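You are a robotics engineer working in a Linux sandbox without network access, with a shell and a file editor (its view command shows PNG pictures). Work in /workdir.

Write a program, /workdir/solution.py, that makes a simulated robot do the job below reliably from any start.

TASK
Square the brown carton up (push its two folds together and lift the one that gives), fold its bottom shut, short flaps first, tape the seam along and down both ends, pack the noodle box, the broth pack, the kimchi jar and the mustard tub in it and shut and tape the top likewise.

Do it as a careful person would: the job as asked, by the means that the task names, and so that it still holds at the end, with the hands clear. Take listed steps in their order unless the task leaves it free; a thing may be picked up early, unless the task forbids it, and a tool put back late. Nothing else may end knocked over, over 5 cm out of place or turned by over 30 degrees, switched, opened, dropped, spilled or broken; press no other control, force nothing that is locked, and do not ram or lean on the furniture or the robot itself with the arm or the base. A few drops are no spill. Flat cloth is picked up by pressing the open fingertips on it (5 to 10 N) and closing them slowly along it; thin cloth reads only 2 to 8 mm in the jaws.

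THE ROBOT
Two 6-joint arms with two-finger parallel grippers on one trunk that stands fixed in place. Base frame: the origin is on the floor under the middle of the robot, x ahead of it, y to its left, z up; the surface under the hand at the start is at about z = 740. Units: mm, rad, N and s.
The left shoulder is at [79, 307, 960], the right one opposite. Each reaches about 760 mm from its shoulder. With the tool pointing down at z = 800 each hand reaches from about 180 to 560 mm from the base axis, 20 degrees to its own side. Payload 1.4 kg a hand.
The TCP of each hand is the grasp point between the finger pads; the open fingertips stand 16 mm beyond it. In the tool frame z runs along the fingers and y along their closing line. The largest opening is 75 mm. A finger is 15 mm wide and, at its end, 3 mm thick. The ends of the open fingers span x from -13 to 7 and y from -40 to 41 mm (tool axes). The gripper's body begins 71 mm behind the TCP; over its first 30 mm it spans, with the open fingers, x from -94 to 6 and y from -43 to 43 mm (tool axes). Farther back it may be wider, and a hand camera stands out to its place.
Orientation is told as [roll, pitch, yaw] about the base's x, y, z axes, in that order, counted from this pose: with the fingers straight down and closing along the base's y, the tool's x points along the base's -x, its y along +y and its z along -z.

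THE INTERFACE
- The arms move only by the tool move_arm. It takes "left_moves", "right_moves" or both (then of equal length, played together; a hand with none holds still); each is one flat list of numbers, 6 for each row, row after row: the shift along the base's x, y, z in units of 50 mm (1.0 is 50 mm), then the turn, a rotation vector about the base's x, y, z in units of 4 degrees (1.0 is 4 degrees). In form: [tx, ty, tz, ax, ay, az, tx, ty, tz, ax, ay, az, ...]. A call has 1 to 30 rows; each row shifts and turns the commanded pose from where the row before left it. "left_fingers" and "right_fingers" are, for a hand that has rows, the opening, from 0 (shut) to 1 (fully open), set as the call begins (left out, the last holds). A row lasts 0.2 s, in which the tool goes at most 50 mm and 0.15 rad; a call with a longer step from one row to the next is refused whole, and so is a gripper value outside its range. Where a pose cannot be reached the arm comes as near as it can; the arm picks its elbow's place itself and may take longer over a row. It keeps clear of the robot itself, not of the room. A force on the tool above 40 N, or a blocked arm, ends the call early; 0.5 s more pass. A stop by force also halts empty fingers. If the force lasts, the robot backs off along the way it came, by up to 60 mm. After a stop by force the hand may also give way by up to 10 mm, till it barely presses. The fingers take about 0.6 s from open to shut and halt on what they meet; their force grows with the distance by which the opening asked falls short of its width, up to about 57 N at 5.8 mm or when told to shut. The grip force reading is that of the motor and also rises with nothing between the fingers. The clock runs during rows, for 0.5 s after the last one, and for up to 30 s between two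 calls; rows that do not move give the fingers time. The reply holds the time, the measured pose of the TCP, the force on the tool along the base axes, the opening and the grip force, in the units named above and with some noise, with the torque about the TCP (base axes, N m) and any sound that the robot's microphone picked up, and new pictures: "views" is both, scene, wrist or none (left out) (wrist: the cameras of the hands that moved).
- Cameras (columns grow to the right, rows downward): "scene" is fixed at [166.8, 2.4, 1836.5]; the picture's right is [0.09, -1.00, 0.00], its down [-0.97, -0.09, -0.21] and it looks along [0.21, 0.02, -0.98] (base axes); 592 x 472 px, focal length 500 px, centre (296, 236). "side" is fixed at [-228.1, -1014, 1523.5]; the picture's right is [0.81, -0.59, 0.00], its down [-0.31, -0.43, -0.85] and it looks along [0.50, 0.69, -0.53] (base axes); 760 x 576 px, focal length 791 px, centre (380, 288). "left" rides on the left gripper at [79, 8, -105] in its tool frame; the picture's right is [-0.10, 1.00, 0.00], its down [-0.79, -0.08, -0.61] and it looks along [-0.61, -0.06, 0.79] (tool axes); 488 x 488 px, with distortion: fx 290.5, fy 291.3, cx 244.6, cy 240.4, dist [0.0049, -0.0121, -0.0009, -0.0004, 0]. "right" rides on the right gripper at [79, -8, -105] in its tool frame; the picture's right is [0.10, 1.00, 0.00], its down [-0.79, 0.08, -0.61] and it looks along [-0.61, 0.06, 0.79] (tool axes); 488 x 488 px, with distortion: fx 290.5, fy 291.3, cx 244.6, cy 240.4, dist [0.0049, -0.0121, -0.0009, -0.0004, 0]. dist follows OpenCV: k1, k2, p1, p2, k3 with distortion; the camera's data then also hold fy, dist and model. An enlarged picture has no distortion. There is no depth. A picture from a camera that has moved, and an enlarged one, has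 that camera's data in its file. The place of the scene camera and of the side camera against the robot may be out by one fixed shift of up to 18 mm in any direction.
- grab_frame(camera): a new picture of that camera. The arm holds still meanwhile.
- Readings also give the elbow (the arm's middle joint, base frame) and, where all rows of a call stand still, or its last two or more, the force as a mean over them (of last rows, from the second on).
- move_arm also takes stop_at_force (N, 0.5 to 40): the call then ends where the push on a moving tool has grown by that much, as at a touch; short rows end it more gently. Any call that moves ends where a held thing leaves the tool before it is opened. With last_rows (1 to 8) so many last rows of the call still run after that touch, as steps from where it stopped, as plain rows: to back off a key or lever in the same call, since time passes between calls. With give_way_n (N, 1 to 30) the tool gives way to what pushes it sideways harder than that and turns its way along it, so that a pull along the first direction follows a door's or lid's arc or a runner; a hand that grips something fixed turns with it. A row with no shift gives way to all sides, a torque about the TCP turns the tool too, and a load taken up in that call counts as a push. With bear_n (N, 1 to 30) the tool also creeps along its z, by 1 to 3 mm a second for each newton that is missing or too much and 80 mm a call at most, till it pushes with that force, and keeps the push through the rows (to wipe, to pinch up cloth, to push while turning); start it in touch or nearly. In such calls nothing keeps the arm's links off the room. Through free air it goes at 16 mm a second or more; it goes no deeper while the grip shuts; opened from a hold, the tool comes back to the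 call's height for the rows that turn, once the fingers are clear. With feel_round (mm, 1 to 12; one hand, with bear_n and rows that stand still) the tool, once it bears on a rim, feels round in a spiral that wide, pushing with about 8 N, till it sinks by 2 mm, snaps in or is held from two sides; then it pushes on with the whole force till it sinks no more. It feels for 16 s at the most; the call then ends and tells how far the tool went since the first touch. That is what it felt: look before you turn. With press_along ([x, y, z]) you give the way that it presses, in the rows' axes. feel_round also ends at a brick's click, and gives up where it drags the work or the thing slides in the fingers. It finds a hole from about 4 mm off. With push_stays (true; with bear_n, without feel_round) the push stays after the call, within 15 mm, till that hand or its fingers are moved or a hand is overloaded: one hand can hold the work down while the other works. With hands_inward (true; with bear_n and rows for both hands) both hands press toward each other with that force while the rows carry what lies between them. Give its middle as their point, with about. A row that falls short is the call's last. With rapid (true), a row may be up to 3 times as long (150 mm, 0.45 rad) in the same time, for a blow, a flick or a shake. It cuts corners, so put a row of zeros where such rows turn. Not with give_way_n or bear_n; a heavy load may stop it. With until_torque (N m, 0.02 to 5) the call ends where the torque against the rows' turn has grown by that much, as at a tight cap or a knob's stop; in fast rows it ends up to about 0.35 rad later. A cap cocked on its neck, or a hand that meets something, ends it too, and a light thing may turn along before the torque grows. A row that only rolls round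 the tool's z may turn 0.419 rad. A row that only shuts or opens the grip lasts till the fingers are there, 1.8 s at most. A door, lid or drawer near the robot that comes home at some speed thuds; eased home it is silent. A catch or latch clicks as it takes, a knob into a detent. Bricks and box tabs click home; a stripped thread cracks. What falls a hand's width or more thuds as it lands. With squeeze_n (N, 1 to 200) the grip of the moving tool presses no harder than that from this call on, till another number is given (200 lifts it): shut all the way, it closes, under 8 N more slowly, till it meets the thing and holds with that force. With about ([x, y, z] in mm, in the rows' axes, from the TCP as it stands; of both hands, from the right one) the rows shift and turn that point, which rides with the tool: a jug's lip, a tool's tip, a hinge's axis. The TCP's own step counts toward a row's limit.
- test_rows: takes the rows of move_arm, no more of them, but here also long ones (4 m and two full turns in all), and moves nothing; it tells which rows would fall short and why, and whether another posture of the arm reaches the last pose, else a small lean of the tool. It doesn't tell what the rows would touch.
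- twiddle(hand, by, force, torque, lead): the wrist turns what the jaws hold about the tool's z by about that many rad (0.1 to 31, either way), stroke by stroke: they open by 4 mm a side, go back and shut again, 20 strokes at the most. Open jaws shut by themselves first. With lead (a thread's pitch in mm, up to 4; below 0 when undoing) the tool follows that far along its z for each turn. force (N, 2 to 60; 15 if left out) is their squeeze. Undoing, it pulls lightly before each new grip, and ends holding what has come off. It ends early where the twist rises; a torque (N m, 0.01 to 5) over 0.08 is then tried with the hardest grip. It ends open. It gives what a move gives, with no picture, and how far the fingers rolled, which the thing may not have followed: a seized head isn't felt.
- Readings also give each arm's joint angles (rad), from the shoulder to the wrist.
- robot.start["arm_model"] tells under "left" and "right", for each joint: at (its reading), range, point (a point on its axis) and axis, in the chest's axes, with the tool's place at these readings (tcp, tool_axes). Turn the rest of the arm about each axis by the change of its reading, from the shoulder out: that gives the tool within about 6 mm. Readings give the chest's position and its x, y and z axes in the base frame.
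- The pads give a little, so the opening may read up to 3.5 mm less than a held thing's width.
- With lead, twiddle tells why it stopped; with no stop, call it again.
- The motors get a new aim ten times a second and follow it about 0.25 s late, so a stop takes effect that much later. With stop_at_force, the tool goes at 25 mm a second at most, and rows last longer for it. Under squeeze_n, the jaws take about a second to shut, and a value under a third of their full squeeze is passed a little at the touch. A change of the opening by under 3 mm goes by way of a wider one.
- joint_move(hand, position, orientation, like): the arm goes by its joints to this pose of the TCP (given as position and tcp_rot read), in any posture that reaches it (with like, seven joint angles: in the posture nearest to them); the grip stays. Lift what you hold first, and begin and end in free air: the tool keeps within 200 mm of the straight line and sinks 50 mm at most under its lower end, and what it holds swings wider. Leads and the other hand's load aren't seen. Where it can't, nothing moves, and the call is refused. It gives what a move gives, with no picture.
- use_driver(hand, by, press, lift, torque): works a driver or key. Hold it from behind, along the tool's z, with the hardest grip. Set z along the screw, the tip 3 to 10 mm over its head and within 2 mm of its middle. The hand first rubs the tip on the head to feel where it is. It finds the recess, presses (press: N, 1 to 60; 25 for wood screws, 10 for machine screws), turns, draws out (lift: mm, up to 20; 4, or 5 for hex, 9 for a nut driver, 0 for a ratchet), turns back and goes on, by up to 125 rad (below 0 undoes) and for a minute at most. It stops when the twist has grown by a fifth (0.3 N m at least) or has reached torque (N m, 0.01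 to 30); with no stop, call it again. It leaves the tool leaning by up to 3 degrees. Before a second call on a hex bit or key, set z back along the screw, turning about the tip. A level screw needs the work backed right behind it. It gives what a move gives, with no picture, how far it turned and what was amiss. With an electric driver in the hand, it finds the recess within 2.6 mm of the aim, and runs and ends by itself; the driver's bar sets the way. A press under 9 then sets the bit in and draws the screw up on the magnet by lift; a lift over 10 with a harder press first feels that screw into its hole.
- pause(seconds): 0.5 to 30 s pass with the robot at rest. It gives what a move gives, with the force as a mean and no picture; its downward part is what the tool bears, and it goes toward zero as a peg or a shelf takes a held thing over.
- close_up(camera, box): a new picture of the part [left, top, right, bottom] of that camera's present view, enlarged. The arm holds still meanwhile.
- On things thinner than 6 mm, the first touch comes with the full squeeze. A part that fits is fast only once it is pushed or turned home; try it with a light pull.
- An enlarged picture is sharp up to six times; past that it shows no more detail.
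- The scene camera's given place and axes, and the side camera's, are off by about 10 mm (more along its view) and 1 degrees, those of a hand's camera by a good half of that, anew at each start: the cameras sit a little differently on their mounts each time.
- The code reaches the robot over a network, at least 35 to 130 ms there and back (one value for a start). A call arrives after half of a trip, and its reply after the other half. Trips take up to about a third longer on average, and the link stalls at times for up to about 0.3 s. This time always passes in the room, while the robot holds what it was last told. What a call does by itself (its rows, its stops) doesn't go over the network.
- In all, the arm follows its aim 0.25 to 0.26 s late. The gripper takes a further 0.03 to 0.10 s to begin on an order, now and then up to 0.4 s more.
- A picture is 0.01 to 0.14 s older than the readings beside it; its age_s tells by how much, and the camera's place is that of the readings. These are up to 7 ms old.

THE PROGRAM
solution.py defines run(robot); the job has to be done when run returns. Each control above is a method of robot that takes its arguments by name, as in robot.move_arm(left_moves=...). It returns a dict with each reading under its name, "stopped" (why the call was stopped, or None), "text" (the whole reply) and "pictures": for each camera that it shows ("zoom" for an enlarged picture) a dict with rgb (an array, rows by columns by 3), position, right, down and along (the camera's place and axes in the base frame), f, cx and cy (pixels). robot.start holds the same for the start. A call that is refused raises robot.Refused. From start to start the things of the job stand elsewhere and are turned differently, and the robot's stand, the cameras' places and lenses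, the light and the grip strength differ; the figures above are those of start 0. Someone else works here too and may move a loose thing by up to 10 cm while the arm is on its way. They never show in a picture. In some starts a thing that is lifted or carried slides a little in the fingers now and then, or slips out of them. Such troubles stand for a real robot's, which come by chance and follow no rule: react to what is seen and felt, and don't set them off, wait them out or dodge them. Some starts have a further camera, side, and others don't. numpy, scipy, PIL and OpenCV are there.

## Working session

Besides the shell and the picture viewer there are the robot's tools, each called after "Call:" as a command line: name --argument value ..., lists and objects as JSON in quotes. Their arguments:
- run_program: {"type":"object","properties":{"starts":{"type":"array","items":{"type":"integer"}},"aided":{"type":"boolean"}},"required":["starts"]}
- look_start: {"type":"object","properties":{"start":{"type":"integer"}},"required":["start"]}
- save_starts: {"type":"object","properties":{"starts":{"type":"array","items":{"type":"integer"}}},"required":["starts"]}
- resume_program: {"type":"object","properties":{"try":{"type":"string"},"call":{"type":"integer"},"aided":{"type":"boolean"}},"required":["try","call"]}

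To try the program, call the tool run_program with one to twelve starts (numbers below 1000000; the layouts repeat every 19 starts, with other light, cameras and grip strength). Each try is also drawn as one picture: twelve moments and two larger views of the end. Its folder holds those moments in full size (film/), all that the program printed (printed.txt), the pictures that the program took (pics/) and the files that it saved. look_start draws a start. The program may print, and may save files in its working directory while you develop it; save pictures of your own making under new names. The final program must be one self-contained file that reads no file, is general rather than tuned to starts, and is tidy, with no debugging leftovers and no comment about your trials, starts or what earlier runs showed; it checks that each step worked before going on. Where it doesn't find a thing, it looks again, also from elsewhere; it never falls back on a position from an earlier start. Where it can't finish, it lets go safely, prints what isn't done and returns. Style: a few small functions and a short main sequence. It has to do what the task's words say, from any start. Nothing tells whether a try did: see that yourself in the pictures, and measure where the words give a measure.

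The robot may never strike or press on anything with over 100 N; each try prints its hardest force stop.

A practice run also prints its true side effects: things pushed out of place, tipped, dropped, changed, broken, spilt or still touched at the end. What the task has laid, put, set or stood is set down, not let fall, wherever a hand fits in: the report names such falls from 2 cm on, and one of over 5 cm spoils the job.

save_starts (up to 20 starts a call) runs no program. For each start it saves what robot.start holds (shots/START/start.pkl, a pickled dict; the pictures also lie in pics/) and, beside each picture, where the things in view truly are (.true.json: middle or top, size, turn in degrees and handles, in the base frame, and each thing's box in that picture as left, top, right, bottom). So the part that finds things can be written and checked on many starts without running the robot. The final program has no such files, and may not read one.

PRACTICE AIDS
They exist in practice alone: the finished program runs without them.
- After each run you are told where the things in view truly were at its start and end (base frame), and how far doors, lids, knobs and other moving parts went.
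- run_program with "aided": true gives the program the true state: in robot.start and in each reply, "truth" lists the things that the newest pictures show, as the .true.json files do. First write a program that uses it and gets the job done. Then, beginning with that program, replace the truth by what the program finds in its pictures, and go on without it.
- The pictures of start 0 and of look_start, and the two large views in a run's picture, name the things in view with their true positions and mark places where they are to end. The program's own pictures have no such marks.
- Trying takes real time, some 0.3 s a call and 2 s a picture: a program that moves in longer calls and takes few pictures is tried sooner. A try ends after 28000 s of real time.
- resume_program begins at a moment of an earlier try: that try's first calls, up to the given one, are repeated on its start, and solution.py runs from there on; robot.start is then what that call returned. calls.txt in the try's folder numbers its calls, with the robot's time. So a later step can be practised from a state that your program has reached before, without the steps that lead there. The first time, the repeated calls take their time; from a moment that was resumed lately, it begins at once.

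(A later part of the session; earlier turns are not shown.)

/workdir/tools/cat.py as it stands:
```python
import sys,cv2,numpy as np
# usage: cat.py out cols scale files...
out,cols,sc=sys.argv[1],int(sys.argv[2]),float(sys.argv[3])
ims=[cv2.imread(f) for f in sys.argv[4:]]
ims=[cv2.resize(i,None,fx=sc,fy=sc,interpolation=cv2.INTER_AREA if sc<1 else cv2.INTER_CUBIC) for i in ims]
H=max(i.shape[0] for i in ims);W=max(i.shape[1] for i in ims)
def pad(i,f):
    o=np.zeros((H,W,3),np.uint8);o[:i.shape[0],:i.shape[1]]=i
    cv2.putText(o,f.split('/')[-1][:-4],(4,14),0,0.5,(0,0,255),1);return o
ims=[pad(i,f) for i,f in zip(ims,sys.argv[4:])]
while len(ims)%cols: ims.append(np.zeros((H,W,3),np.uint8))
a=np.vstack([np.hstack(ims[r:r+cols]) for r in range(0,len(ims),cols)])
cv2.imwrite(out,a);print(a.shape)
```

```bash
cd /workdir; cat src/carton.py
```

```text
# ---------------------------------------------------------------- making the carton

def choose_station(scene):
    """Where the carton is to stand: between the table's edge and the leaflet, clear of the gun, and within both arms' reach."""
    def x_of(line):
        return line.origin[0] + (line.origin[1] + 150) * line.along[1]

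    x = max(x_of(scene.edge) + 125, np.clip(x_of(scene.leaflet) - 150, 370, 400))
    reach = SHOULDER['left'][1] - np.sqrt(580 ** 2 - (x - SHOULDER['left'][0]) ** 2)
    scene.station = Frame(x, max(reach, scene.carton.origin[1] - 20, scene.gun.home.world(Gun.ROLL)[1] + 260), 90)


def drag(scene, goal):
    """Slide the flat carton to a goal, with a fingertip of each hand pressing on it."""
    rig, flat = scene.rig, scene.carton
    spots = {hand: vec(125 * hand.sign, np.clip((flat.at(125 * hand.sign)[0] - 340) / -flat.across[0], -105, 0), 9)
             for hand in rig.hands}

    def on_card(hand, share, lift, pull=0):
        P, ahead = (flat.toward(goal, k).world(spots[hand]) + lift * Z for k in (share, share + 0.1))
        R = hand.leaned(P, aim(slant(hand.outward(P), 15 * (hand.sign > 0)), -hand.outward(P)))
        return hand.pose(P, R, pull * unit(ahead - P))

    rig.gather(on_card, (0, 130), 0, 0)
    rig.both(on_card, (0, 16))
    rig.both(on_card, *[(0, 16)] * 14, *[(k / 6, 16, 3.5) for k in range(7)], (1, 16), speed=75, bear_n=6, press_along=DOWNWARD)
    rig.play({hand: [(hand.p + 40 * Z, hand.R)] for hand in rig.hands})
    for hand in rig.hands:
        hand.sync()
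    rig.both(on_card, (1, 130))
    scene.carton = goal


def lay_ready(scene):
    """Make room round the flat carton and lay it straight before the station."""
    x, y, _ = scene.station.origin
    goal = Frame(x, max(scene.carton.origin[1], y - 105, scene.gun.home.world(Gun.ROLL)[1] + 322), 90)
    for _ in range(4):
        flat = scene.carton
        left, near, _ = goal.local(flat.origin)
        ready = -14 < left < 28 and abs(near) < 24 and abs(flat.azimuth - 90) < 6
        end = flat if ready else goal
        fold, swept = end.moved(FLAT.size[0] / 2), [Zone(flat.toward(end, k / 3), *FLAT.size[:2], margin=15) for k in range(4)]
        clear(scene, swept + [Zone(fold.moved(b=-25), 150, 190), Zone(fold.moved(-sidestep(scene, end)), 210, 290), turning_zone(scene)])
        if ready:
            return scene.carton
        drag(scene, goal.moved(4))
        scene.find_carton()
    raise Failed('the flat carton would not slide into place')


def sidestep(scene, flat):
    """How far the carton is pulled to the right while it opens."""
    return np.clip(flat.origin[1] + SHORT / 2 - scene.station.origin[1], 0, 90)


def opening(hand, fold, R, side, deg, squeeze, down=0, ahead=0):
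    """The aim that holds the carton's right fold, which lay at fold, opened by an angle."""
    P = fold + SHORT * ((cos(2) - cos(deg)) * side + (sin(deg) - sin(2)) * Z)
    diagonal = unit((LONG + SHORT * cos(deg)) * side - SHORT * sin(deg) * Z)
    return hand.pose(P, R, squeeze * diagonal - down * Z + ahead * side)


def pry(hand, post, table, R, side):
    """Push the right fold toward the post and lift it till it gives; gives where it lay.
    Pushed too low, the carton rises shut; too high, the finger slips over the fold."""
    def advance(*angles, speed=40):
        hand.go(*[opening(hand, fold, R, side, deg, np.interp(deg, (20, 40), (22, 7))) for deg in angles], speed=speed)
        return (hand.where() - fold) @ side

    height, step, last = 9.0, 2.2, 0
    for _ in range(6):
        hand.settle(table + height * Z, R)
        while (post - hand.where()) @ side > 392:
            hand.touch(((post - hand.where()) @ side - 345) * side, 3)
        fold = hand.where()
        held = (post - fold) @ side > 355 and advance(2) < 32 and advance(4, 7, 12, 20, speed=20) < 50
        if held and advance(25, 30, 35, 40, 45) > 46:
            return fold
        table = table + ((post - table) @ side - 402) * side
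        if held:
            advance(35, 25, 15, 8, 2)
        else:
            hand.go(hand.pose(hand.where() + 20 * Z, R), hand.pose(table + 45 * Z, R), speed=100)
        way = 1 if held else -1
        step /= 2 if way == -last else 1
        height, last = height + way * step, way
    raise Failed('neither fold would give')


def square_up(scene):
    """The left hand stands as a post at one fold; the right one pushes the other fold against it and lifts it."""
    flat, rig = lay_ready(scene), scene.rig
    left, right, side = rig.left, rig.right, flat.along
    axes = {hand: aim(-0.3 * flat.across - 0.38 * hand.sign * side - 0.85 * Z, flat.across) for hand in rig.hands}

    def beside(hand, height):
        return hand.pose(flat.at(hand.sign * (FLAT.size[0] / 2 + 17), 0, height), axes[hand])

    def opened(*how):
        return opening(right, fold, axes[right], side, *how)

    rig.gather(beside, [150], 4, 0)
    rig.both(beside, [24])
    table = right.lower(40, 5)
    right.leave(20 * Z)
    left.lower(40, 5)
    post = left.lower(15, 15, push_stays=True)
    check(max(table[2], post[2]) < TABLE + 14, 'the fingers did not meet the table')
    fold = pry(right, post, table, axes[right], side)
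    right.go(*[opened(deg, 7) for deg in range(50, 71, 5)], speed=60)
    left.leave(20 * Z)
    step = -sidestep(scene, flat) * side
    rig.play({hand: [(hand.p + step, hand.R)] for hand in rig.hands}, speed=60)
    fold = fold + step
    right.go(*[opened(deg, 5, (deg - 70) * 0.4) for deg in range(75, 91, 5)], speed=60)
    left.leave(25 * side + 40 * Z)
    left.shift(100 * side + 120 * Z)
    right.go(*[opened(deg, 0, np.interp(deg, (90, 140), (8, 4)), np.interp(deg, (90, 140), (2.5, 0))) for deg in range(95, 146, 5)], speed=60)
    rig.robot.pause(seconds=8)
    right.go(*[opened(deg, 0, np.interp(deg, (90, 135), (0, 5))) for deg in range(140, 89, -5)], speed=60)
    right.leave(60 * Z - 30 * side)
    scene.carton = Frame(*(fold + (SHORT + LONG / 2) * side)[:2], flat.azimuth)


def stand_up(scene, height):
    """Pinch the lying carton's upper near flap and stand the carton on its far end, at the station."""
    clear(scene, [turning_zone(scene)])
    hand, tube, half = scene.rig.left, scene.carton, (height + FLAP) / 2
    first, last = tube.origin + half * X, scene.station.origin - OUTER_SHORT / 2 * X

    def axes(pitch):
        ahead = turn(Y, pitch) @ X
        return aim(ahead - Y, ahead + Y)

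    def tipped(share, body, pitch, lift):
        hinge = first + share * (last - first) + turn(Y, body) @ vec(-height, 0, 155) + lift * Z
        return hand.pose(hinge - 52 * turn(Y, pitch) @ X + 45 * Y, axes(pitch), point=TCP)

    P, back = tube.at(45, half, 155) + turn(Y, 45) @ vec(20, 0, 26), -60 * axes(45)[:, 2]
    hand.go(*hand.route(P + back, axes(45), P[2] + 70, TCP), jaws=OPENING)
    hand.go(hand.pose(P, axes(45), point=TCP), speed=100)
    hand.go(tipped(0, 8, 45, 0), jaws=0, speed=70, squeeze_n=200)
    hand.go(tipped(0.36, 20, 45, 8), tipped(0.7, 35, 48, 20), tipped(1, 55, 68, 20), speed=120)
    hand.go(tipped(1, 60, 72, 0), tipped(1, 70, 78, -1), tipped(1, 80, 81, -1), tipped(1, 90, 84, 0), speed=70)
    hand.grip(38)
    hand.leave(-70 * hand.R[:, 2])
    hand.go(*hand.rise(TABLE + height + FLAP + 30))
    scene.carton = scene.station


def fold_short_flaps(scene, height):
    """Each hand bends a short flap far past level and holds it there, so that it springs back to about level."""
    rig, top = scene.rig, scene.carton.moved(z=height)

    def on_flap(hand, deg, r=56):
        out = hand.sign * top.along
        normal = cos(deg) * out + sin(deg) * Z
        P = top.at(hand.sign * (LONG / 2 - r * sin(deg)), 0, r * cos(deg) - CARD) + 8 * normal
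        z = slant(-out, np.interp(deg, (0, 90, 135, 160), (42, 40, 30, 18)), -top.across, np.interp(deg, (-25, 40), (12, 3)))
        return hand.pose(P, aim(z, out), -np.interp(deg, (-5, 15), (0, 3)) * normal)

    rig.gather(on_flap, (-30, 115), 49, 49)
    rig.both(on_flap, (-30, 62), *[[deg] for deg in (0, 20, 40, 65, 90, 110, 130, 145, 156)], speed=80)
    rig.robot.pause(seconds=8)
    depth = max(top.local(hand.where())[2] for hand in rig.hands)
    rig.both(on_flap, [145], [130], [110], [90], [45], (10, 110), (-20, 130), speed=120)
    check(depth < -35, 'a short flap would not go in')
    scene.find_carton(folded(height, 0, 0))


def fold_long_flaps(scene, height):
    """Each hand bends a long flap down to level, so that both stay leaning in."""
    rig, top = scene.rig, scene.carton.moved(z=height)

    def on_flap(hand, inward, above, force=0, away=0):
        out, deg = -hand.sign * top.across, azimuth_of((above, max(inward + 7, 0)))
        P = top.at(z=above) + (SHORT / 2 - inward) * out + away * (top.along if hand.sign > 0 else Z / 3)
        if hand.sign > 0:
            z = slant(-top.along, np.interp(deg, (0, 90), (64, 50)), out, np.interp(deg, (0, 60), (3, -10)))
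        else:
            z = slant(-out, np.interp(deg, (0, 60), (38, 50)))
        return hand.pose(P, aim(z, top.across), -force * (cos(deg) * out + sin(deg) * Z))

    rig.gather(on_flap, (-35, 70, 0, 150), 0, OPENING)
    rig.both(on_flap, (-30, 56), speed=150)
    rig.both(on_flap, (-7, 56), (0, 56, 3), (15, 55, 6), (42, 50, 6), (48, 30, 6), (46, 8, 7), speed=60)
    rig.robot.pause(seconds=3)
    highest = max(top.local(hand.where())[2] for hand in rig.hands)
    rig.both(on_flap, (40, 30, 2), (25, 55), (5, 100), (0, 100, 0, 100), speed=100)
    check(highest < 22, 'a long flap would not go down')
    scene.find_carton(folded(height, 49, 49))


def swivel(scene, height, goal, force):
    """Squeeze the carton's ends between the fingertips and turn it on the table to a goal."""
    clear(scene, [turning_zone(scene)])
    rig, start = scene.rig, scene.carton

    def at_end(hand, share, gap, push=0, z=-25):
        box = start.toward(goal, share)
        lean, ahead = (31, 15) if hand.sign > 0 else np.array([25, 22]) + (box.azimuth - 90) / 55 * vec(-7.5, 30)
        fingers = slant(-hand.sign * box.along, lean, -box.across, ahead)
        R = turn(fingers, 25 * (hand.sign > 0)) @ aim(fingers, box.across)
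        return hand.pose(box.at(hand.sign * (116 + gap), 0, height + z), R, -hand.sign * push * box.along)

    rig.gather(at_end, (0, 45, 0, 90), 0, 0)
    rig.squeeze(at_end, [0], [[k / 6] for k in range(1, 7)], force, 90)
    rig.both(at_end, (1, 45, 0, 90))
    scene.carton = goal


def turn_to(scene, height, azimuth, force):
    """Bring the carton onto the station at an azimuth; each new try allows a little more."""
    goal = scene.station.moved(by=azimuth - 90)
    for k in range(5):
        off = azimuth - scene.carton.azimuth
        if scene.carton.distance(goal) < 18 + 3 * k and abs(off) < 3.5 + k:
            return
        if k < 4:
            attempt(scene, swivel, height, goal.moved(by=np.clip(off, -2, 2)), force)
            scene.find_carton()
    raise Failed('the carton would not turn')


def lay_down(scene):
    """Lift the carton by two fingertips near its near wall, so that it swings onto its far wall, and set it down."""
    turn_to(scene, UPTURNED, 91, 6)
    rig, box = scene.rig, scene.carton

    def pivot(hand, share, across, z, pitch, gap, push):
        place = box.toward(scene.station, share)
        ahead = cos(pitch) * -place.across - sin(pitch) * Z
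        fingers = cos(36) * ahead - hand.sign * sin(36) * place.along
        R = turn(fingers, -25 * hand.sign) @ aim(fingers, np.cross(place.along, ahead))
        return hand.pose(place.at(hand.sign * (116 + gap), across, z), R, -hand.sign * push * place.along)

    rig.gather(pivot, (0, 42, 250, 55, 45, 0), 0, 0)
    rig.squeeze(pivot, (0, 42, 122, 55), [(0, 32, 155, 68), (0.5, 15, 187, 88), (1, -5, 175, 100), (1, -12, 140, 100), (1, -12, 119, 100)], 6, 80)
    rig.both(pivot, (1, -12, 250, 75, 50, 0))
    scene.carton = scene.station.moved(b=15)
```

```bash
cd /workdir; cat src/tape.py; cat src/dev.py; cat exp/steps.py
```

```text
# ---------------------------------------------------------------- taping

class Gun:
    """The tape gun. Its frame starts in the handle, with its length toward the roller."""

    ROLL, ROLLER, WEIGHT_AT, HALF_WIDTH, RADIUS = vec(130, 26, 0), vec(234, -35, 29), vec(118, 10, 29), 23, 10
    CARRY = vec(25, 0, 27), DOWN
    WORK = vec(50, 0, 27), aim(vec(0.4, 0, -1), X)

    def __init__(self, scene):
        self.scene, self.hand, self.grip = scene, scene.rig.right, None
        self.place = self.home = self.search(Frame(scene.edge.at(150)[0], scene.carton.origin[1] - 300))
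        self.hand.go(*self.hand.rise(960))

    def search(self, near):
        found = self.scene.search(self.hand, GUN, [near.moved(a, b) for b in (0, -120, 120) for a in (0, 120)])
        check(found, 'the tape gun is not in sight')
        return found

    def sight(self, grip, above):
        """Look at the gun from above a grip; gives how far it lies from where it was thought to lie."""
        hand, place = self.hand, self.place
        hand.go(*hand.route(place.world(grip[0]) + above * Z, place.axes @ grip[1], TABLE + 27 + above, TCP), jaws=OPENING)
        seen = self.scene.close_view(hand).find(GUN, place, 130, 20, 3) or self.search(place)
        self.place = Frame(*seen.origin[:2], seen.azimuth, np.clip(seen.origin[2], TABLE - 2, TABLE + 8))
        return seen.distance(place)

    def seize(self, grip):
        """Close in on the handle by the hand's camera and grip it."""
        hand = self.hand
        check([self.sight(grip, above) for above in (75, 75, 40)][-1] < 15, 'the tape gun is not where it was')
        if self.grip is None and self.place.distance(self.home) > 35:
            self.home = self.place
        hand.go(self.lying(self.place, grip, 0), jaws=50, speed=80)
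        hand.grip(0, rows=5, squeeze_n=200)
        check(17 < hand.width < 27, 'the fingers missed the tape gun')
        self.grip = grip
        hand.holds, hand.weight, hand.centre = 'tape gun', 3.8, grip[1].T @ (self.WEIGHT_AT - grip[0])

    def lying(self, place, grip, lift):
        P = place.world(grip[0]) + lift * Z
        return self.hand.pose(P, self.hand.leaned(P, place.axes @ grip[1], TCP), point=TCP)

    def release(self):
        """Set the gun down at its place."""
        hand, place = self.hand, self.place
        hand.go(self.lying(place, self.grip, 12), speed=120)
        hand.weight = 0
        hand.go(self.lying(place, self.grip, -1), speed=40)
        hand.grip(60)
        hand.holds = None
        hand.go(self.lying(place, self.grip, 100))

    def lay(self, goal):
        """Shift and turn the gun on the table."""
        self.seize(self.CARRY)
        start, self.place = self.place, Frame(*goal.origin[:2], goal.azimuth, self.place.origin[2])
        rolls = [place.moved(*self.ROLL) for place in (start, self.place)]
        self.hand.go(*[self.lying(rolls[0].toward(rolls[1], k / 5).moved(*-self.ROLL), self.CARRY, 14) for k in range(6)], speed=120)
        self.release()

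    def ready_place(self):
        """Where the gun must lie for the wrist to grip it the other way round, as taping needs."""
        x, y, _ = self.home.world(self.ROLL) - SHOULDER['right']
        y = min(y + 30, self.scene.station.origin[1] - SHOULDER['right'][1] - 260)
        x = min(x, np.sqrt(480 ** 2 - y ** 2))
        return Frame(*SHOULDER['right'][:2] + (x, y), azimuth_of((x, y)) + 66).moved(*-self.ROLL)

    def take(self):
        """Pick the gun up for taping."""
        ready = self.ready_place()
        if self.place.distance(ready) > 40 or self.place.azimuth < ready.azimuth - 8:
            self.lay(ready)
        self.seize(self.WORK)
        self.hand.go(self.lying(self.place, self.WORK, 60), self.lying(self.place, self.WORK, 150), speed=150)

    def put_down(self):
        if self.hand.where()[2] > TABLE + 150:
            self.hand.go(*self.hand.swing(self.lying(self.place, self.grip, 150)))
        self.release()
        self.hand.go(*self.hand.rise(930))


class Strip:
    """One strip of tape, laid by feel. Places are the roller's: along the seam, across it and above the flaps' hinges."""

    END, TOP, DEPTH = OUTER_LONG / 2 + Gun.RADIUS, CARD + Gun.RADIUS, -49

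    def __init__(self, gun, seam):
        self.hand, self.seam, self.tilt, self.drift = gun.hand, seam, 25, ZERO
        self.roller = Gun.WORK[1].T @ (Gun.ROLLER - Gun.WORK[0])

    def where(self):
        return self.seam.local(self.hand.where(self.roller))

    def axes(self, tilt):
        """The tool's axes with the gun standing on the seam, its handle leaning ahead by a tilt."""
        self.tilt, along = tilt, self.seam.along
        length, side = -cos(tilt) * Z - sin(tilt) * along, sin(tilt) * Z - cos(tilt) * along
        return np.column_stack([length, side, np.cross(length, side)]) @ Gun.WORK[1]

    def aim(self, place, tilt, push=ZERO):
        return self.hand.pose(self.seam.world(place), self.axes(tilt), self.seam.axes @ push, self.roller)

    def waiting(self):
        return self.aim(vec(-60, 190, 1030 - self.seam.origin[2]), 25)

    def go(self, *steps, speed=70):
        self.hand.go(*[self.aim(vec(*place), tilt) for *place, tilt in steps], speed=speed)

    def feel(self, place, tilt, push, tries=6):
        return self.seam.local(self.hand.bear(self.seam.world(place), self.axes(tilt), self.seam.axes @ push, self.roller, tries))

    def gauge(self, inward, level):
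        """Ease off a face of the carton that lies at a known level, and correct the roller's place in the hand by it."""
        self.hand.go(self.aim(self.where() - self.drift, self.tilt, 2 * inward), speed=60)
        error = np.clip((self.where() - level) @ inward, -22, 22) * inward
        self.roller = self.roller - self.hand.axes.T @ self.seam.axes @ error

    def roll(self, steps, inward, force=6.5):
        """Roll through places on a face of the carton, pressing on it; gives how often tape was heard to unroll."""
        def level(v):
            return v - (v @ inward) * inward

        start, heard = self.where(), len(self.hand.rig.heard)
        self.drift = level(self.drift)
        for *place, tilt in steps:
            place = self.where() + level(place - self.where())
            self.hand.go(self.aim(place - self.drift, tilt, force * inward), speed=60)
            self.drift = np.clip(self.drift + level(self.where() - place) / 2, -15, 15)
            check(abs((self.where() - start) @ inward) < 30, 'the tape gun ran off the carton')
        return self.hand.rig.heard[heard:].count('rip')

    def line_up(self):
        """Find the seam: touch the long wall twice with the end of the roller, and then the top beside the seam."""
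        touches = []
        for along in (50, -70):
            self.go((along, 130, -18, 20), speed=200)
            touches.append(self.feel(vec(along, 118, -18), 20, -2.5 * Y))
            self.go((*touches[-1] + 15 * Y, 20))
        wall = Frame(*self.seam.world(np.mean(touches, 0))[:2], self.seam.azimuth + azimuth_of(touches[0] - touches[1]), self.seam.origin[2])
        self.seam = wall.moved(wall.local(self.seam.origin)[0], -Gun.HALF_WIDTH - OUTER_SHORT / 2)
        self.go((-70, 118, 40, 18), (-70, 42, 40, 18), speed=150)
        self.feel(vec(-70, 42, 26), 18, -6 * Z)
        self.gauge(-Z, self.TOP * Z)

    def up_first_end(self):
        self.go((-70, 42, 38, 18), (-160, 15, 38, 10), (-160, 0, self.DEPTH, 10), speed=150)
        self.feel(vec(-138, 0, self.DEPTH), 10, 2.5 * X)
        laid = self.roll([(0, 0, self.DEPTH + z, 10) for z in (0, 2, 11, 21, 31, 40)], X)
        self.gauge(X, -self.END * X)
        return laid

    def onto_top(self):
        self.go((-130, 0, -5, 10), (-128, 0, 26, 14), (-99, 0, 26, 18), (-99, 0, 15, 18))
        self.drift = ZERO
        return self.along_top(-99, -99) + self.along_top(-86, -72)

    def along_top(self, first, last):
        places = np.linspace(first, last, 2 + (last - first) // 15)
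        return self.roll([(along, 0, 0, np.interp(along, (-20, 55), (18, 40))) for along in places], -Z)

    def down_last_end(self):
        self.gauge(-Z, self.TOP * Z)
        self.go((103, 0, 26, 43), (143, 0, 26, 50), (143, 0, -16, 50))
        self.drift = np.clip(self.where() - (143, 0, -16), -10, 10)
        self.feel(vec(126, 0, -16) - self.drift, 50, -1.5 * X, 5)
        return self.roll([(0, 0, -14, 50)], -X, 3.5) + self.roll([(0, 0, z, 50) for z in np.linspace(-13, self.DEPTH, 5)], -X)

    def cut(self):
        """Tip the gun onto its blade till the tape is heard to snap."""
        heard = len(self.hand.rig.heard)
        for tilt in (44, 36, 28, 20):
            if 'snap' not in self.hand.rig.heard[heard:]:
                self.roll([(0, 0, self.DEPTH, tilt)], -X, 4)

    def withdraw(self):
        """Take the gun off whichever face it is on, and up."""
        place = self.where()
        place = place + 22 * unit(np.r_[place[:2] * (abs(place[:2]) > (110, 80)), 1])
        self.go((*place, self.tilt))
        self.go((*place[:2], max(place[2], 70), self.tilt), speed=150)


def hold_both_flaps(hand, seam):
    """Press both long flaps shut, one with each finger."""
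    R = aim(slant(-seam.along, 42), seam.along)
    hand.go(*hand.swing(hand.pose(seam.at(20, 0, 110), R)), jaws=OPENING)
    hand.go(*[hand.pose(seam.at(20, 0, z), R, -push * Z) for z, push in ((55, 0), (25, 5), (12, 10))], speed=60)
    hand.go(hand.pose(seam.at(20), R, -22 * Z), jaws=41, speed=25)
    check(abs(seam.local(hand.where())[2]) < 12, 'the long flaps would not shut')


def change_hold(hand, seam):
    """Take the hand off the seam and out of the gun's way; gives the aims that then hold the carton behind the gun."""
    R, P = aim(slant(-seam.along, 42), seam.along), seam.at(-35, -40)
    ways = (turn(Z, azimuth) @ X for azimuth in range(-95, -40, 5))
    Q = next((Q for Q in (aim(slant(way, 46), -way) for way in ways) if hand.reaches(P, Q)), R)
    hand.go(hand.pose(seam.at(20), R), hand.pose(seam.at(20, 0, 35), R), hand.pose(seam.at(0, -90, 40), Q), speed=120)
    return [hand.pose(P + 25 * Z, Q), hand.pose(P + 2 * Z, Q), hand.pose(P, Q, -22 * Z)]


def tape(scene, height, squeeze):
    """Tape the seam: up one end, along the top and down the other end, while the left hand holds the carton.
    The carton is first turned so that the gun's handle passes the left arm."""
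    turn_to(scene, height, azimuth_of(SHOULDER['left'] - scene.station.origin) + 17, squeeze)
    rig, strip = scene.rig, Strip(scene.gun, scene.carton.moved(z=height))
    scene.gun.take()
    rig.right.go(*rig.right.swing(strip.waiting()), speed=150)
    try:
        hold_both_flaps(rig.left, strip.seam)
        strip.line_up()
        check(strip.up_first_end() >= 2, 'the tape did not stick to the first end')
        check(strip.onto_top() >= 1, 'the tape did not stick to the flaps')
        hold = change_hold(rig.left, strip.seam)
        laid = strip.along_top(-57, 55)
        rig.left.go(*hold, speed=60)
        check(laid + strip.along_top(68, 101) >= 6, 'the tape did not stick along the seam')
        check(strip.down_last_end() >= 2, 'the tape did not stick to the last end')
        heard = len(rig.heard)
        strip.cut()
    finally:
        strip.withdraw()
        rig.left.go(*rig.left.rise(TABLE + height + 75), speed=100)
        rig.park(rig.left)
        rig.right.go(strip.waiting())
    check('snap' in rig.heard[heard:], 'the tape was not cut')
    scene.gun.put_down()
    shut = standing(height + CARD)
    scene.find_carton(shut, folded(height, 49, 49))
    check(scene.state is shut, 'the flaps did not stay shut')


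def put_gun_back(scene):
    gun = scene.gun
    gun.lay(gun.home)
    gun.sight(gun.CARRY, 75)
    scene.rig.park()
    check(gun.place.distance(gun.home) < 25 and abs(gun.place.azimuth - gun.home.azimuth) < 15, 'the tape gun is not back in its place')


# ---- development helpers
import json, pickle, traceback, functools
np.set_printoptions(precision=1, suppress=True, linewidth=200)
_LOG = open('log.txt', 'a')
_RIG = []
def log(*a):
    print(*a, file=_LOG, flush=True)
def show(v):
    if isinstance(v, Frame): return 'F(%.0f,%.0f,%.0f|%.0f)' % (*v.origin, v.azimuth)
    if isinstance(v, np.ndarray): return str(np.round(v)).replace('. ', ' ').replace('.]', ']') if v.ndim == 1 else 'R'
    if isinstance(v, (tuple, list)): return '(' + ','.join(map(show, v[:4])) + ')'
    if isinstance(v, float): return '%.2f' % v
    if isinstance(v, (str, int, bool, np.bool_)) or v is None: return str(v)
    return v.side[0] if isinstance(v, Hand) else ''
def now(): return '%3.0f#%d' % (_RIG[0].last['t'], _RIG[0].robot.n) if _RIG else ''
def traced(owner, name, extra=None):
    f = owner[name] if isinstance(owner, dict) else getattr(owner, name)
    def g(*a, **k):
        head = name + ' ' + ' '.join(filter(None, map(show, a)))
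        try: r = f(*a, **k)
        except Exception as e:
            log(now(), head, 'FAILED', type(e).__name__, str(e)[:150]); raise
        log(now(), head, '->', show(r), extra(*a) if extra else '')
        return r
    if isinstance(owner, dict): owner[name] = g
    else: setattr(owner, name, g)
TRUTH = {}
class Counting:
    def __init__(self, robot, n=0):
        self.robot, self.n, self.start, self.Refused = robot, n, robot.start, robot.Refused
        self.note(robot.start)
    def note(self, r):
        self.seen = {t['name'].replace('brown carton ', ''): t for t in r.get('truth', [])}
        TRUTH.update(self.seen)
    def __getattr__(self, name):
        def call(**k):
            self.n += 1
            r = self.latest = getattr(self.robot, name)(**k); self.note(r)
            return r
        return call
_MOVES = open('moves.txt', 'a')
_BOX = [None]; _STRIP = []
def boxtruth():
    T = _RIG[0].robot.seen
    for a, b in (('front wall', 'back wall'), ('left wall', 'right wall')):
        if a in T and b in T:
            c = (vec(*T[a]['centre']) + T[b]['centre']) / 2; d = vec(*T[b]['centre']) - T[a]['centre']
            v = np.r_[c, (azimuth_of(d) + (90 if a[0] == 'f' else 0)) % 180]
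            break
    else:
        t = T.get('inside top') or T.get('brown carton')
        if not t: return ''
        v = np.r_[t['centre'], t['yaw'] % 180]
    s = 'BOX' + show(v) + ' ' + ' '.join(x for x in angles().split('TRUE')[0].split() if not x.endswith('=90'))
    if s == _BOX[0]: return ''
    _BOX[0] = s
    return s
_play = Rig.play
def _traced_play(rig, paths, *a, **k):
    try: return _play(rig, paths, *a, **k)
    finally:
        r = rig.last
        worst = {h: min(slack(h.side, *p) for p in path) for h, path in paths.items()}
        s = ' | '.join('%s tip%s F%s w%.0f%s' % (h.side[0], show(h.where()), show(h.read('force')), h.width, ' SLACK%.2f' % worst[h] if worst[h] < 0.01 else '') for h in paths)
        if _STRIP and rig.right.holds == 'tape gun' and rig.right in paths: s += ' ROLLER' + show(_STRIP[0].where())
        print(now(), traceback.extract_stack()[-3].name, s, str(r['stopped'] or '').replace('the force on the tool changed by as much as was asked', 'TOUCH')[:45 if 'asked' in str(r['stopped']) else 130], *[l for l in r['text'].split('\n') if 'heard' in l or 'reach' in l], boxtruth(), file=_MOVES, flush=True)
Rig.play = _traced_play
def angles():
    T = _RIG[0].robot.seen; s = []
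    for n in ('right wall', 'left wall'):
        if n in T: s.append('%s=%.0f' % (n[0] + 'W', T[n]['now']))
    for e in ('bottom', 'top'):
        s += ['%s=%.0f' % (n[0] + e[0].upper(), T[k]['now']) for n in ('left', 'right', 'front', 'back') for k in ['%s %s flap' % (n, e)] if k in T and abs(T[k]['now']) > 3]
    if 'front wall' in T and 'back wall' in T: s.append('TRUE' + show((vec(*T['front wall']['centre']) + T['back wall']['centre']) / 2))
    return ' '.join(s)
_N = [0]
def keep(tag, view, shapes=()):
    im = cv2.resize(view.rgb[..., ::-1], None, fx=1.5, fy=1.5)
    for shape, f in shapes:
        if f:
            for u in view.project(view.outline([f.world(p) for p in shape.parts])[0]): cv2.circle(im, (int((u[0] + .5) * 1.5), int((u[1] + .5) * 1.5)), 1, (255, 0, 255), -1)
    _N[0] += 1
    cv2.imwrite('s%02d_%s.jpg' % (_N[0], tag), im)
_view = View.__init__
_PICS = []
def _view_init(self, picture, shift=ZERO):
    _view(self, picture, shift)
    self.rgb = picture['rgb'] if picture.get('dist') is None else cv2.undistort(picture['rgb'], self.lens, np.array(picture['dist'], float))
    self.number = _RIG[0].robot.n
View.__init__ = _view_init
_find = View.find
def _view_find(self, shape, *a, **k):
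    f = _find(self, shape, *a, **k)
    if self.rgb.shape[0] == self.rgb.shape[1]:
        name = ([n for n, s in GROCERIES.items() if s is shape] + ['red tape gun'])[0]; t = TRUTH.get(name)
        log(now(), '  wrist', name[:8], show(f), 'true', t and (t.get('handles', [t['centre']])[0], t['yaw'], t['tilt']))
        keep(name[:3], self, [(shape, f)])
    return f
View.find = _view_find
_FITS = []
_match = Scene.match_carton
def _match_carton(scene, state):
    r = _match(scene, state); _FITS.append(r[0]); return r
Scene.match_carton = _match_carton
def _after_carton(scene, *states):
    keep('box', scene.view, [(scene.shape, scene.carton)] + [(GROCERIES[n], f) for n, f in scene.things.items()])
    s = 'h%.0f misfit %s %s' % (scene.shape.size[2], ' '.join('%.1f' % f for f in _FITS), angles()); _FITS.clear()
    return s
import os, glob, time
class _P(pickle.Pickler):
    def persistent_id(self, o):
        if isinstance(o, type) and globals().get(o.__name__) is o and o.__module__ == __name__: return o.__name__
        if o is FLAT: return 'FLAT'
class _U(pickle.Unpickler):
    def persistent_load(self, name): return globals()[name]
def _key(r): return np.r_[r['t'], r['left_position'], r['right_position']]
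def save(scene, k):
    rig = scene.rig; view, robot, last = scene.view, rig.robot, rig.last
    robot.pause(seconds=0.5); last = rig.last = robot.latest
    scene.view = rig.robot = rig.last = None
    name = '/workdir/states/%s_%d' % (os.path.basename(os.getcwd()), robot.n)
    with open(name + '.pkl', 'wb') as f: _P(f).dump((scene, k, robot.n, TRUTH))
    np.save(name + '.npy', _key(last))
    scene.view, rig.robot, rig.last = view, robot, last
    log(now(), '======== SAVED step', k)
def load(robot):
    names = sorted(glob.glob('/workdir/states/*.npy'), reverse=True)
    name = min(names, key=lambda n: round(norm((np.load(n) - _key(robot.start)) * (3, 1, 1, 1, 1, 1, 1))))
    scene, k, n, truth = _U(open(name[:-3] + 'pkl', 'rb')).load()
    TRUTH.update(truth)
    scene.rig.robot, scene.rig.last = Counting(robot, n), robot.start
    _RIG[:] = [scene.rig]
    log('resumed', name, k, norm(np.load(name) - _key(robot.start)))
    if scene.gun and scene.gun.grip: scene.gun.grip = Gun.WORK
    return scene, k
def stepper(upto=99, after={}):
    def run(robot):
        t0 = time.time()
        try:
            scene, k = load(robot) if robot.start['t'] > 1 else (Scene(Rig(robot)), 0)
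            for k in range(k, min(upto, len(JOB))):
                _, driver, *step = JOB[k]
                driver(scene, *[globals().get(getattr(s, '__name__', ''), s) for s in step])
                if k in after: after[k](scene)
                save(scene, k + 1)
            log('DONE')
        except Exception:
            log(''.join(traceback.format_exc().splitlines(True)[-9:])[-600:])
            try: snap('fail')
            except Exception: pass
        log('real time %.0f' % (time.time() - t0))
    return run
def snap(tag, camera='scene'):
    keep(tag, View(_RIG[0].picture(camera)))
_rig = Rig.__init__
def _rig_init(self, robot):
    _RIG[:] = [self]; _rig(self, Counting(robot))
Rig.__init__ = _rig_init
traced(Scene, 'find_carton', _after_carton)
traced(Scene, 'place_camera', lambda s: show(s.shift))
traced(Scene, 'find_limits', lambda s: show(s.leaflet) + show(s.edge))
traced(Hand, 'bear')
for _n in ('line_up', 'up_first_end', 'along_top', 'down_last_end', 'cut', 'gauge'): traced(Strip, _n, lambda s, *a: show(s.seam) + ' roller' + show(s.roller - Gun.WORK[1].T @ (Gun.ROLLER - Gun.WORK[0])) + ' at' + show(s.where()))
for _n in ('seize', 'lay', 'take', 'put_down'): traced(Gun, _n, lambda s, *a: show(s.place) + ' w%.1f' % s.hand.width)
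traced(globals(), 'survey', lambda s: show(s.station) + ' '.join(n[:3] + show(f) + str(TRUTH.get(n, {}).get('centre', '')) for n, f in s.things.items()))
traced(globals(), 'pick_up', lambda s, h, *a: 'w%.1f mount%s' % (h.width, show(h.mount)))
traced(globals(), 'let_go', lambda h, *a: show(h.where()))
for _n in ('pry', 'plan_move', 'drag', 'square_up', 'stand_up', 'fold_short_flaps', 'fold_long_flaps', 'swivel', 'lay_down', 'pack', 'hold_both_flaps', 'tape', 'back_off'): traced(globals(), _n)
_roll = Strip.aim
def _strip_aim(s, place, tilt, push=ZERO):
    _STRIP[:] = [s]; return _roll(s, place, tilt, push)
Strip.aim = _strip_aim
def photograph_ends(scene):
    box = scene.carton
    for hand in scene.rig.hands:
        end = box.at(hand.sign * 113, 0, scene.shape.size[2] - 30); out = hand.sign * box.along
        P = end + 150 * out + 60 * Z; R = hand.leaned(P, aim(slant(-out, 25), -out if False else out))
        hand.go(*hand.route(P, R, TABLE + 300), jaws=OPENING)
        snap('end' + hand.side[0], hand.side)
        hand.go(*hand.rise(TABLE + 300))
    scene.rig.park()
def guarded(f):
    def run(robot):
        try: f(robot)
        except Exception: log(traceback.format_exc()[-700:])
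    return run
_offset = fingertip_offset
def fingertip_offset(view, poses):
    d = _offset(view, poses); tips = np.vstack([finger(-1, 0), finger(1, 0)])
    fits = [view.fit([tips], p + d, R, vec(15, 15, 0.01, 0.01, 0.01, 3), 12, 'grey', 'not grey') for p, R in poses]
    log('tips', *[show(f[0] - p) + '%.2f' % f[2] for f, (p, R) in zip(fits, poses)])
    keep('tips', view, [(Shape([p + d + tips @ R.T], 1, '', 1), Frame(0, 0, 0, 0)) for p, R in poses])
    return d
run = stepper()
```

```bash
cd /workdir; cat sum.sh lg.sh mv.sh pv.sh ed.py; ls runs | tail -8; ./sum.sh 069
```

```text
#!/bin/bash
# sum.sh RUN : one line or so per start
cd /workdir; for d in $(ls -d runs/$1_start* | sort -t t -k3 -n); do n=${d##*start}; echo "$n (L$((n%19))) $(grep -o 'SAVED step.*' $d/log.txt | tail -1) $(tail -1 $d/log.txt) sim $(grep -o '^ *[0-9]*#[0-9]*' $d/log.txt | tail -1)"; grep -E "FAILED" $d/log.txt | awk '{k=$0; sub(/^[^F]*FAILED/,"",k); sub(/.*FAILED/,"",k); if (k!=p) print "     " $0; p=k}' | cut -c1-${W:-200}; done
#!/bin/bash
# lg.sh start [lines] : log of the newest run of a start
cd /workdir; d=$(ls -d runs/*_start$1 | tail -1); echo "== $d"; tail -${2:-60} $d/log.txt | cut -c1-${W:-190}
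#!/bin/bash
# mv.sh start pattern : moves of the newest run
cd /workdir; d=$(ls -d runs/*_start$1 | tail -1); grep -E "${2:-.}" $d/moves.txt | tail -${3:-40} | cut -c1-${W:-190}
#!/bin/bash
# pv.sh cols scale start:glob ... : montage of saved pictures of the newest runs
cd /workdir; c=$1; s=$2; shift 2; f=""; for a in "$@"; do d=$(ls -d runs/*_start${a%%:*} | tail -1); f="$f $(ls $d/${a#*:})"; done; python3 tools/cat.py view/a.png $c $s $f
import sys
def sub(f, a, b, n=1):
    p='/workdir/src/'+f+'.py'; s=open(p).read()
    assert s.count(a)>=1, ('missing', f, a[:60])
    assert n==0 or s.count(a)==n, ('count', s.count(a), a[:60])
    open(p,'w').write(s.replace(a,b))
def between(f, a, z, b):
    p='/workdir/src/'+f+'.py'; s=open(p).read(); i=s.index(a); j=s.index(z,i) if z else len(s)
    open(p,'w').write(s[:i]+b+s[j:])
068_start31
068_start36
069_start21
069_start22
069_start26
069_start28
069_start29
069_start31
21 (L2) SAVED step 12 real time 1092 sim 889#392
     824#364 fold_short_flaps 115.50 FAILED Failed stopped in row 21 (left hand): the force on the tool passed its limit at 42 N (the readings are from after the stop); the commanded pose is now the m
     850#374 fold_short_flaps 115.50 FAILED Failed stopped in row 21 (left hand): the force on the tool passed its limit at 43 N (the readings are from after the stop); the commanded pose is now the m
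     876#384 fold_short_flaps 115.50 FAILED Failed stopped in row 21 (left hand): the force on the tool passed its limit at 40 N (the readings are from after the stop); the commanded pose is now the m
22 (L3) SAVED step 16 real time 1370 sim 1072#503
     588#274 pick_up r broth pack (0.00,[ 0  0 45],R) 965.50 FAILED Failed the broth pack is not where it was
     625#290 let_go r 60 852.22 FAILED Failed the broth pack would not go down to its place
26 (L7) SAVED step 6 real time 731 sim 566#257
28 (L9) SAVED step 5 real time 571 sim 429#206
     406#193 tape 187.00 6 FAILED Failed the tape did not stick to the last end
     429#206 find_carton  FAILED Failed the carton is not in any shape that it should have
29 (L10) SAVED step 9 real time 902 sim 696#321
      80#34 let_go l 40 FAILED Failed the kimchi jar slipped out of the fingers
     345#143 take  FAILED Failed stopped in row 7 (right hand): the held thing left the tool; the commanded pose is now the measured one
     690#320 pack broth pack FAILED Failed stopped in row 9 (left hand): the held thing left the tool; the commanded pose is now the measured one
     696#321 let_go l 40 FAILED Failed the broth pack slipped out of the fingers
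31 (L12) SAVED step 8 real time 1182 sim 938#430
     414#190 tape 187.00 6 FAILED Failed the tape did not stick to the last end
     781#364 pack noodle box FAILED Failed the right hand cannot grip the noodle box
     836#387 pack noodle box FAILED Failed stopped in row 5 (right hand): the force on the tool passed its limit at 53 N (the readings are from after the stop); the commanded pose is now the me
     914#420 pack noodle box FAILED Failed stopped in row 5 (right hand): the force on the tool passed its limit at 57 N (the readings are from after the stop); the commanded pose is now the me
```

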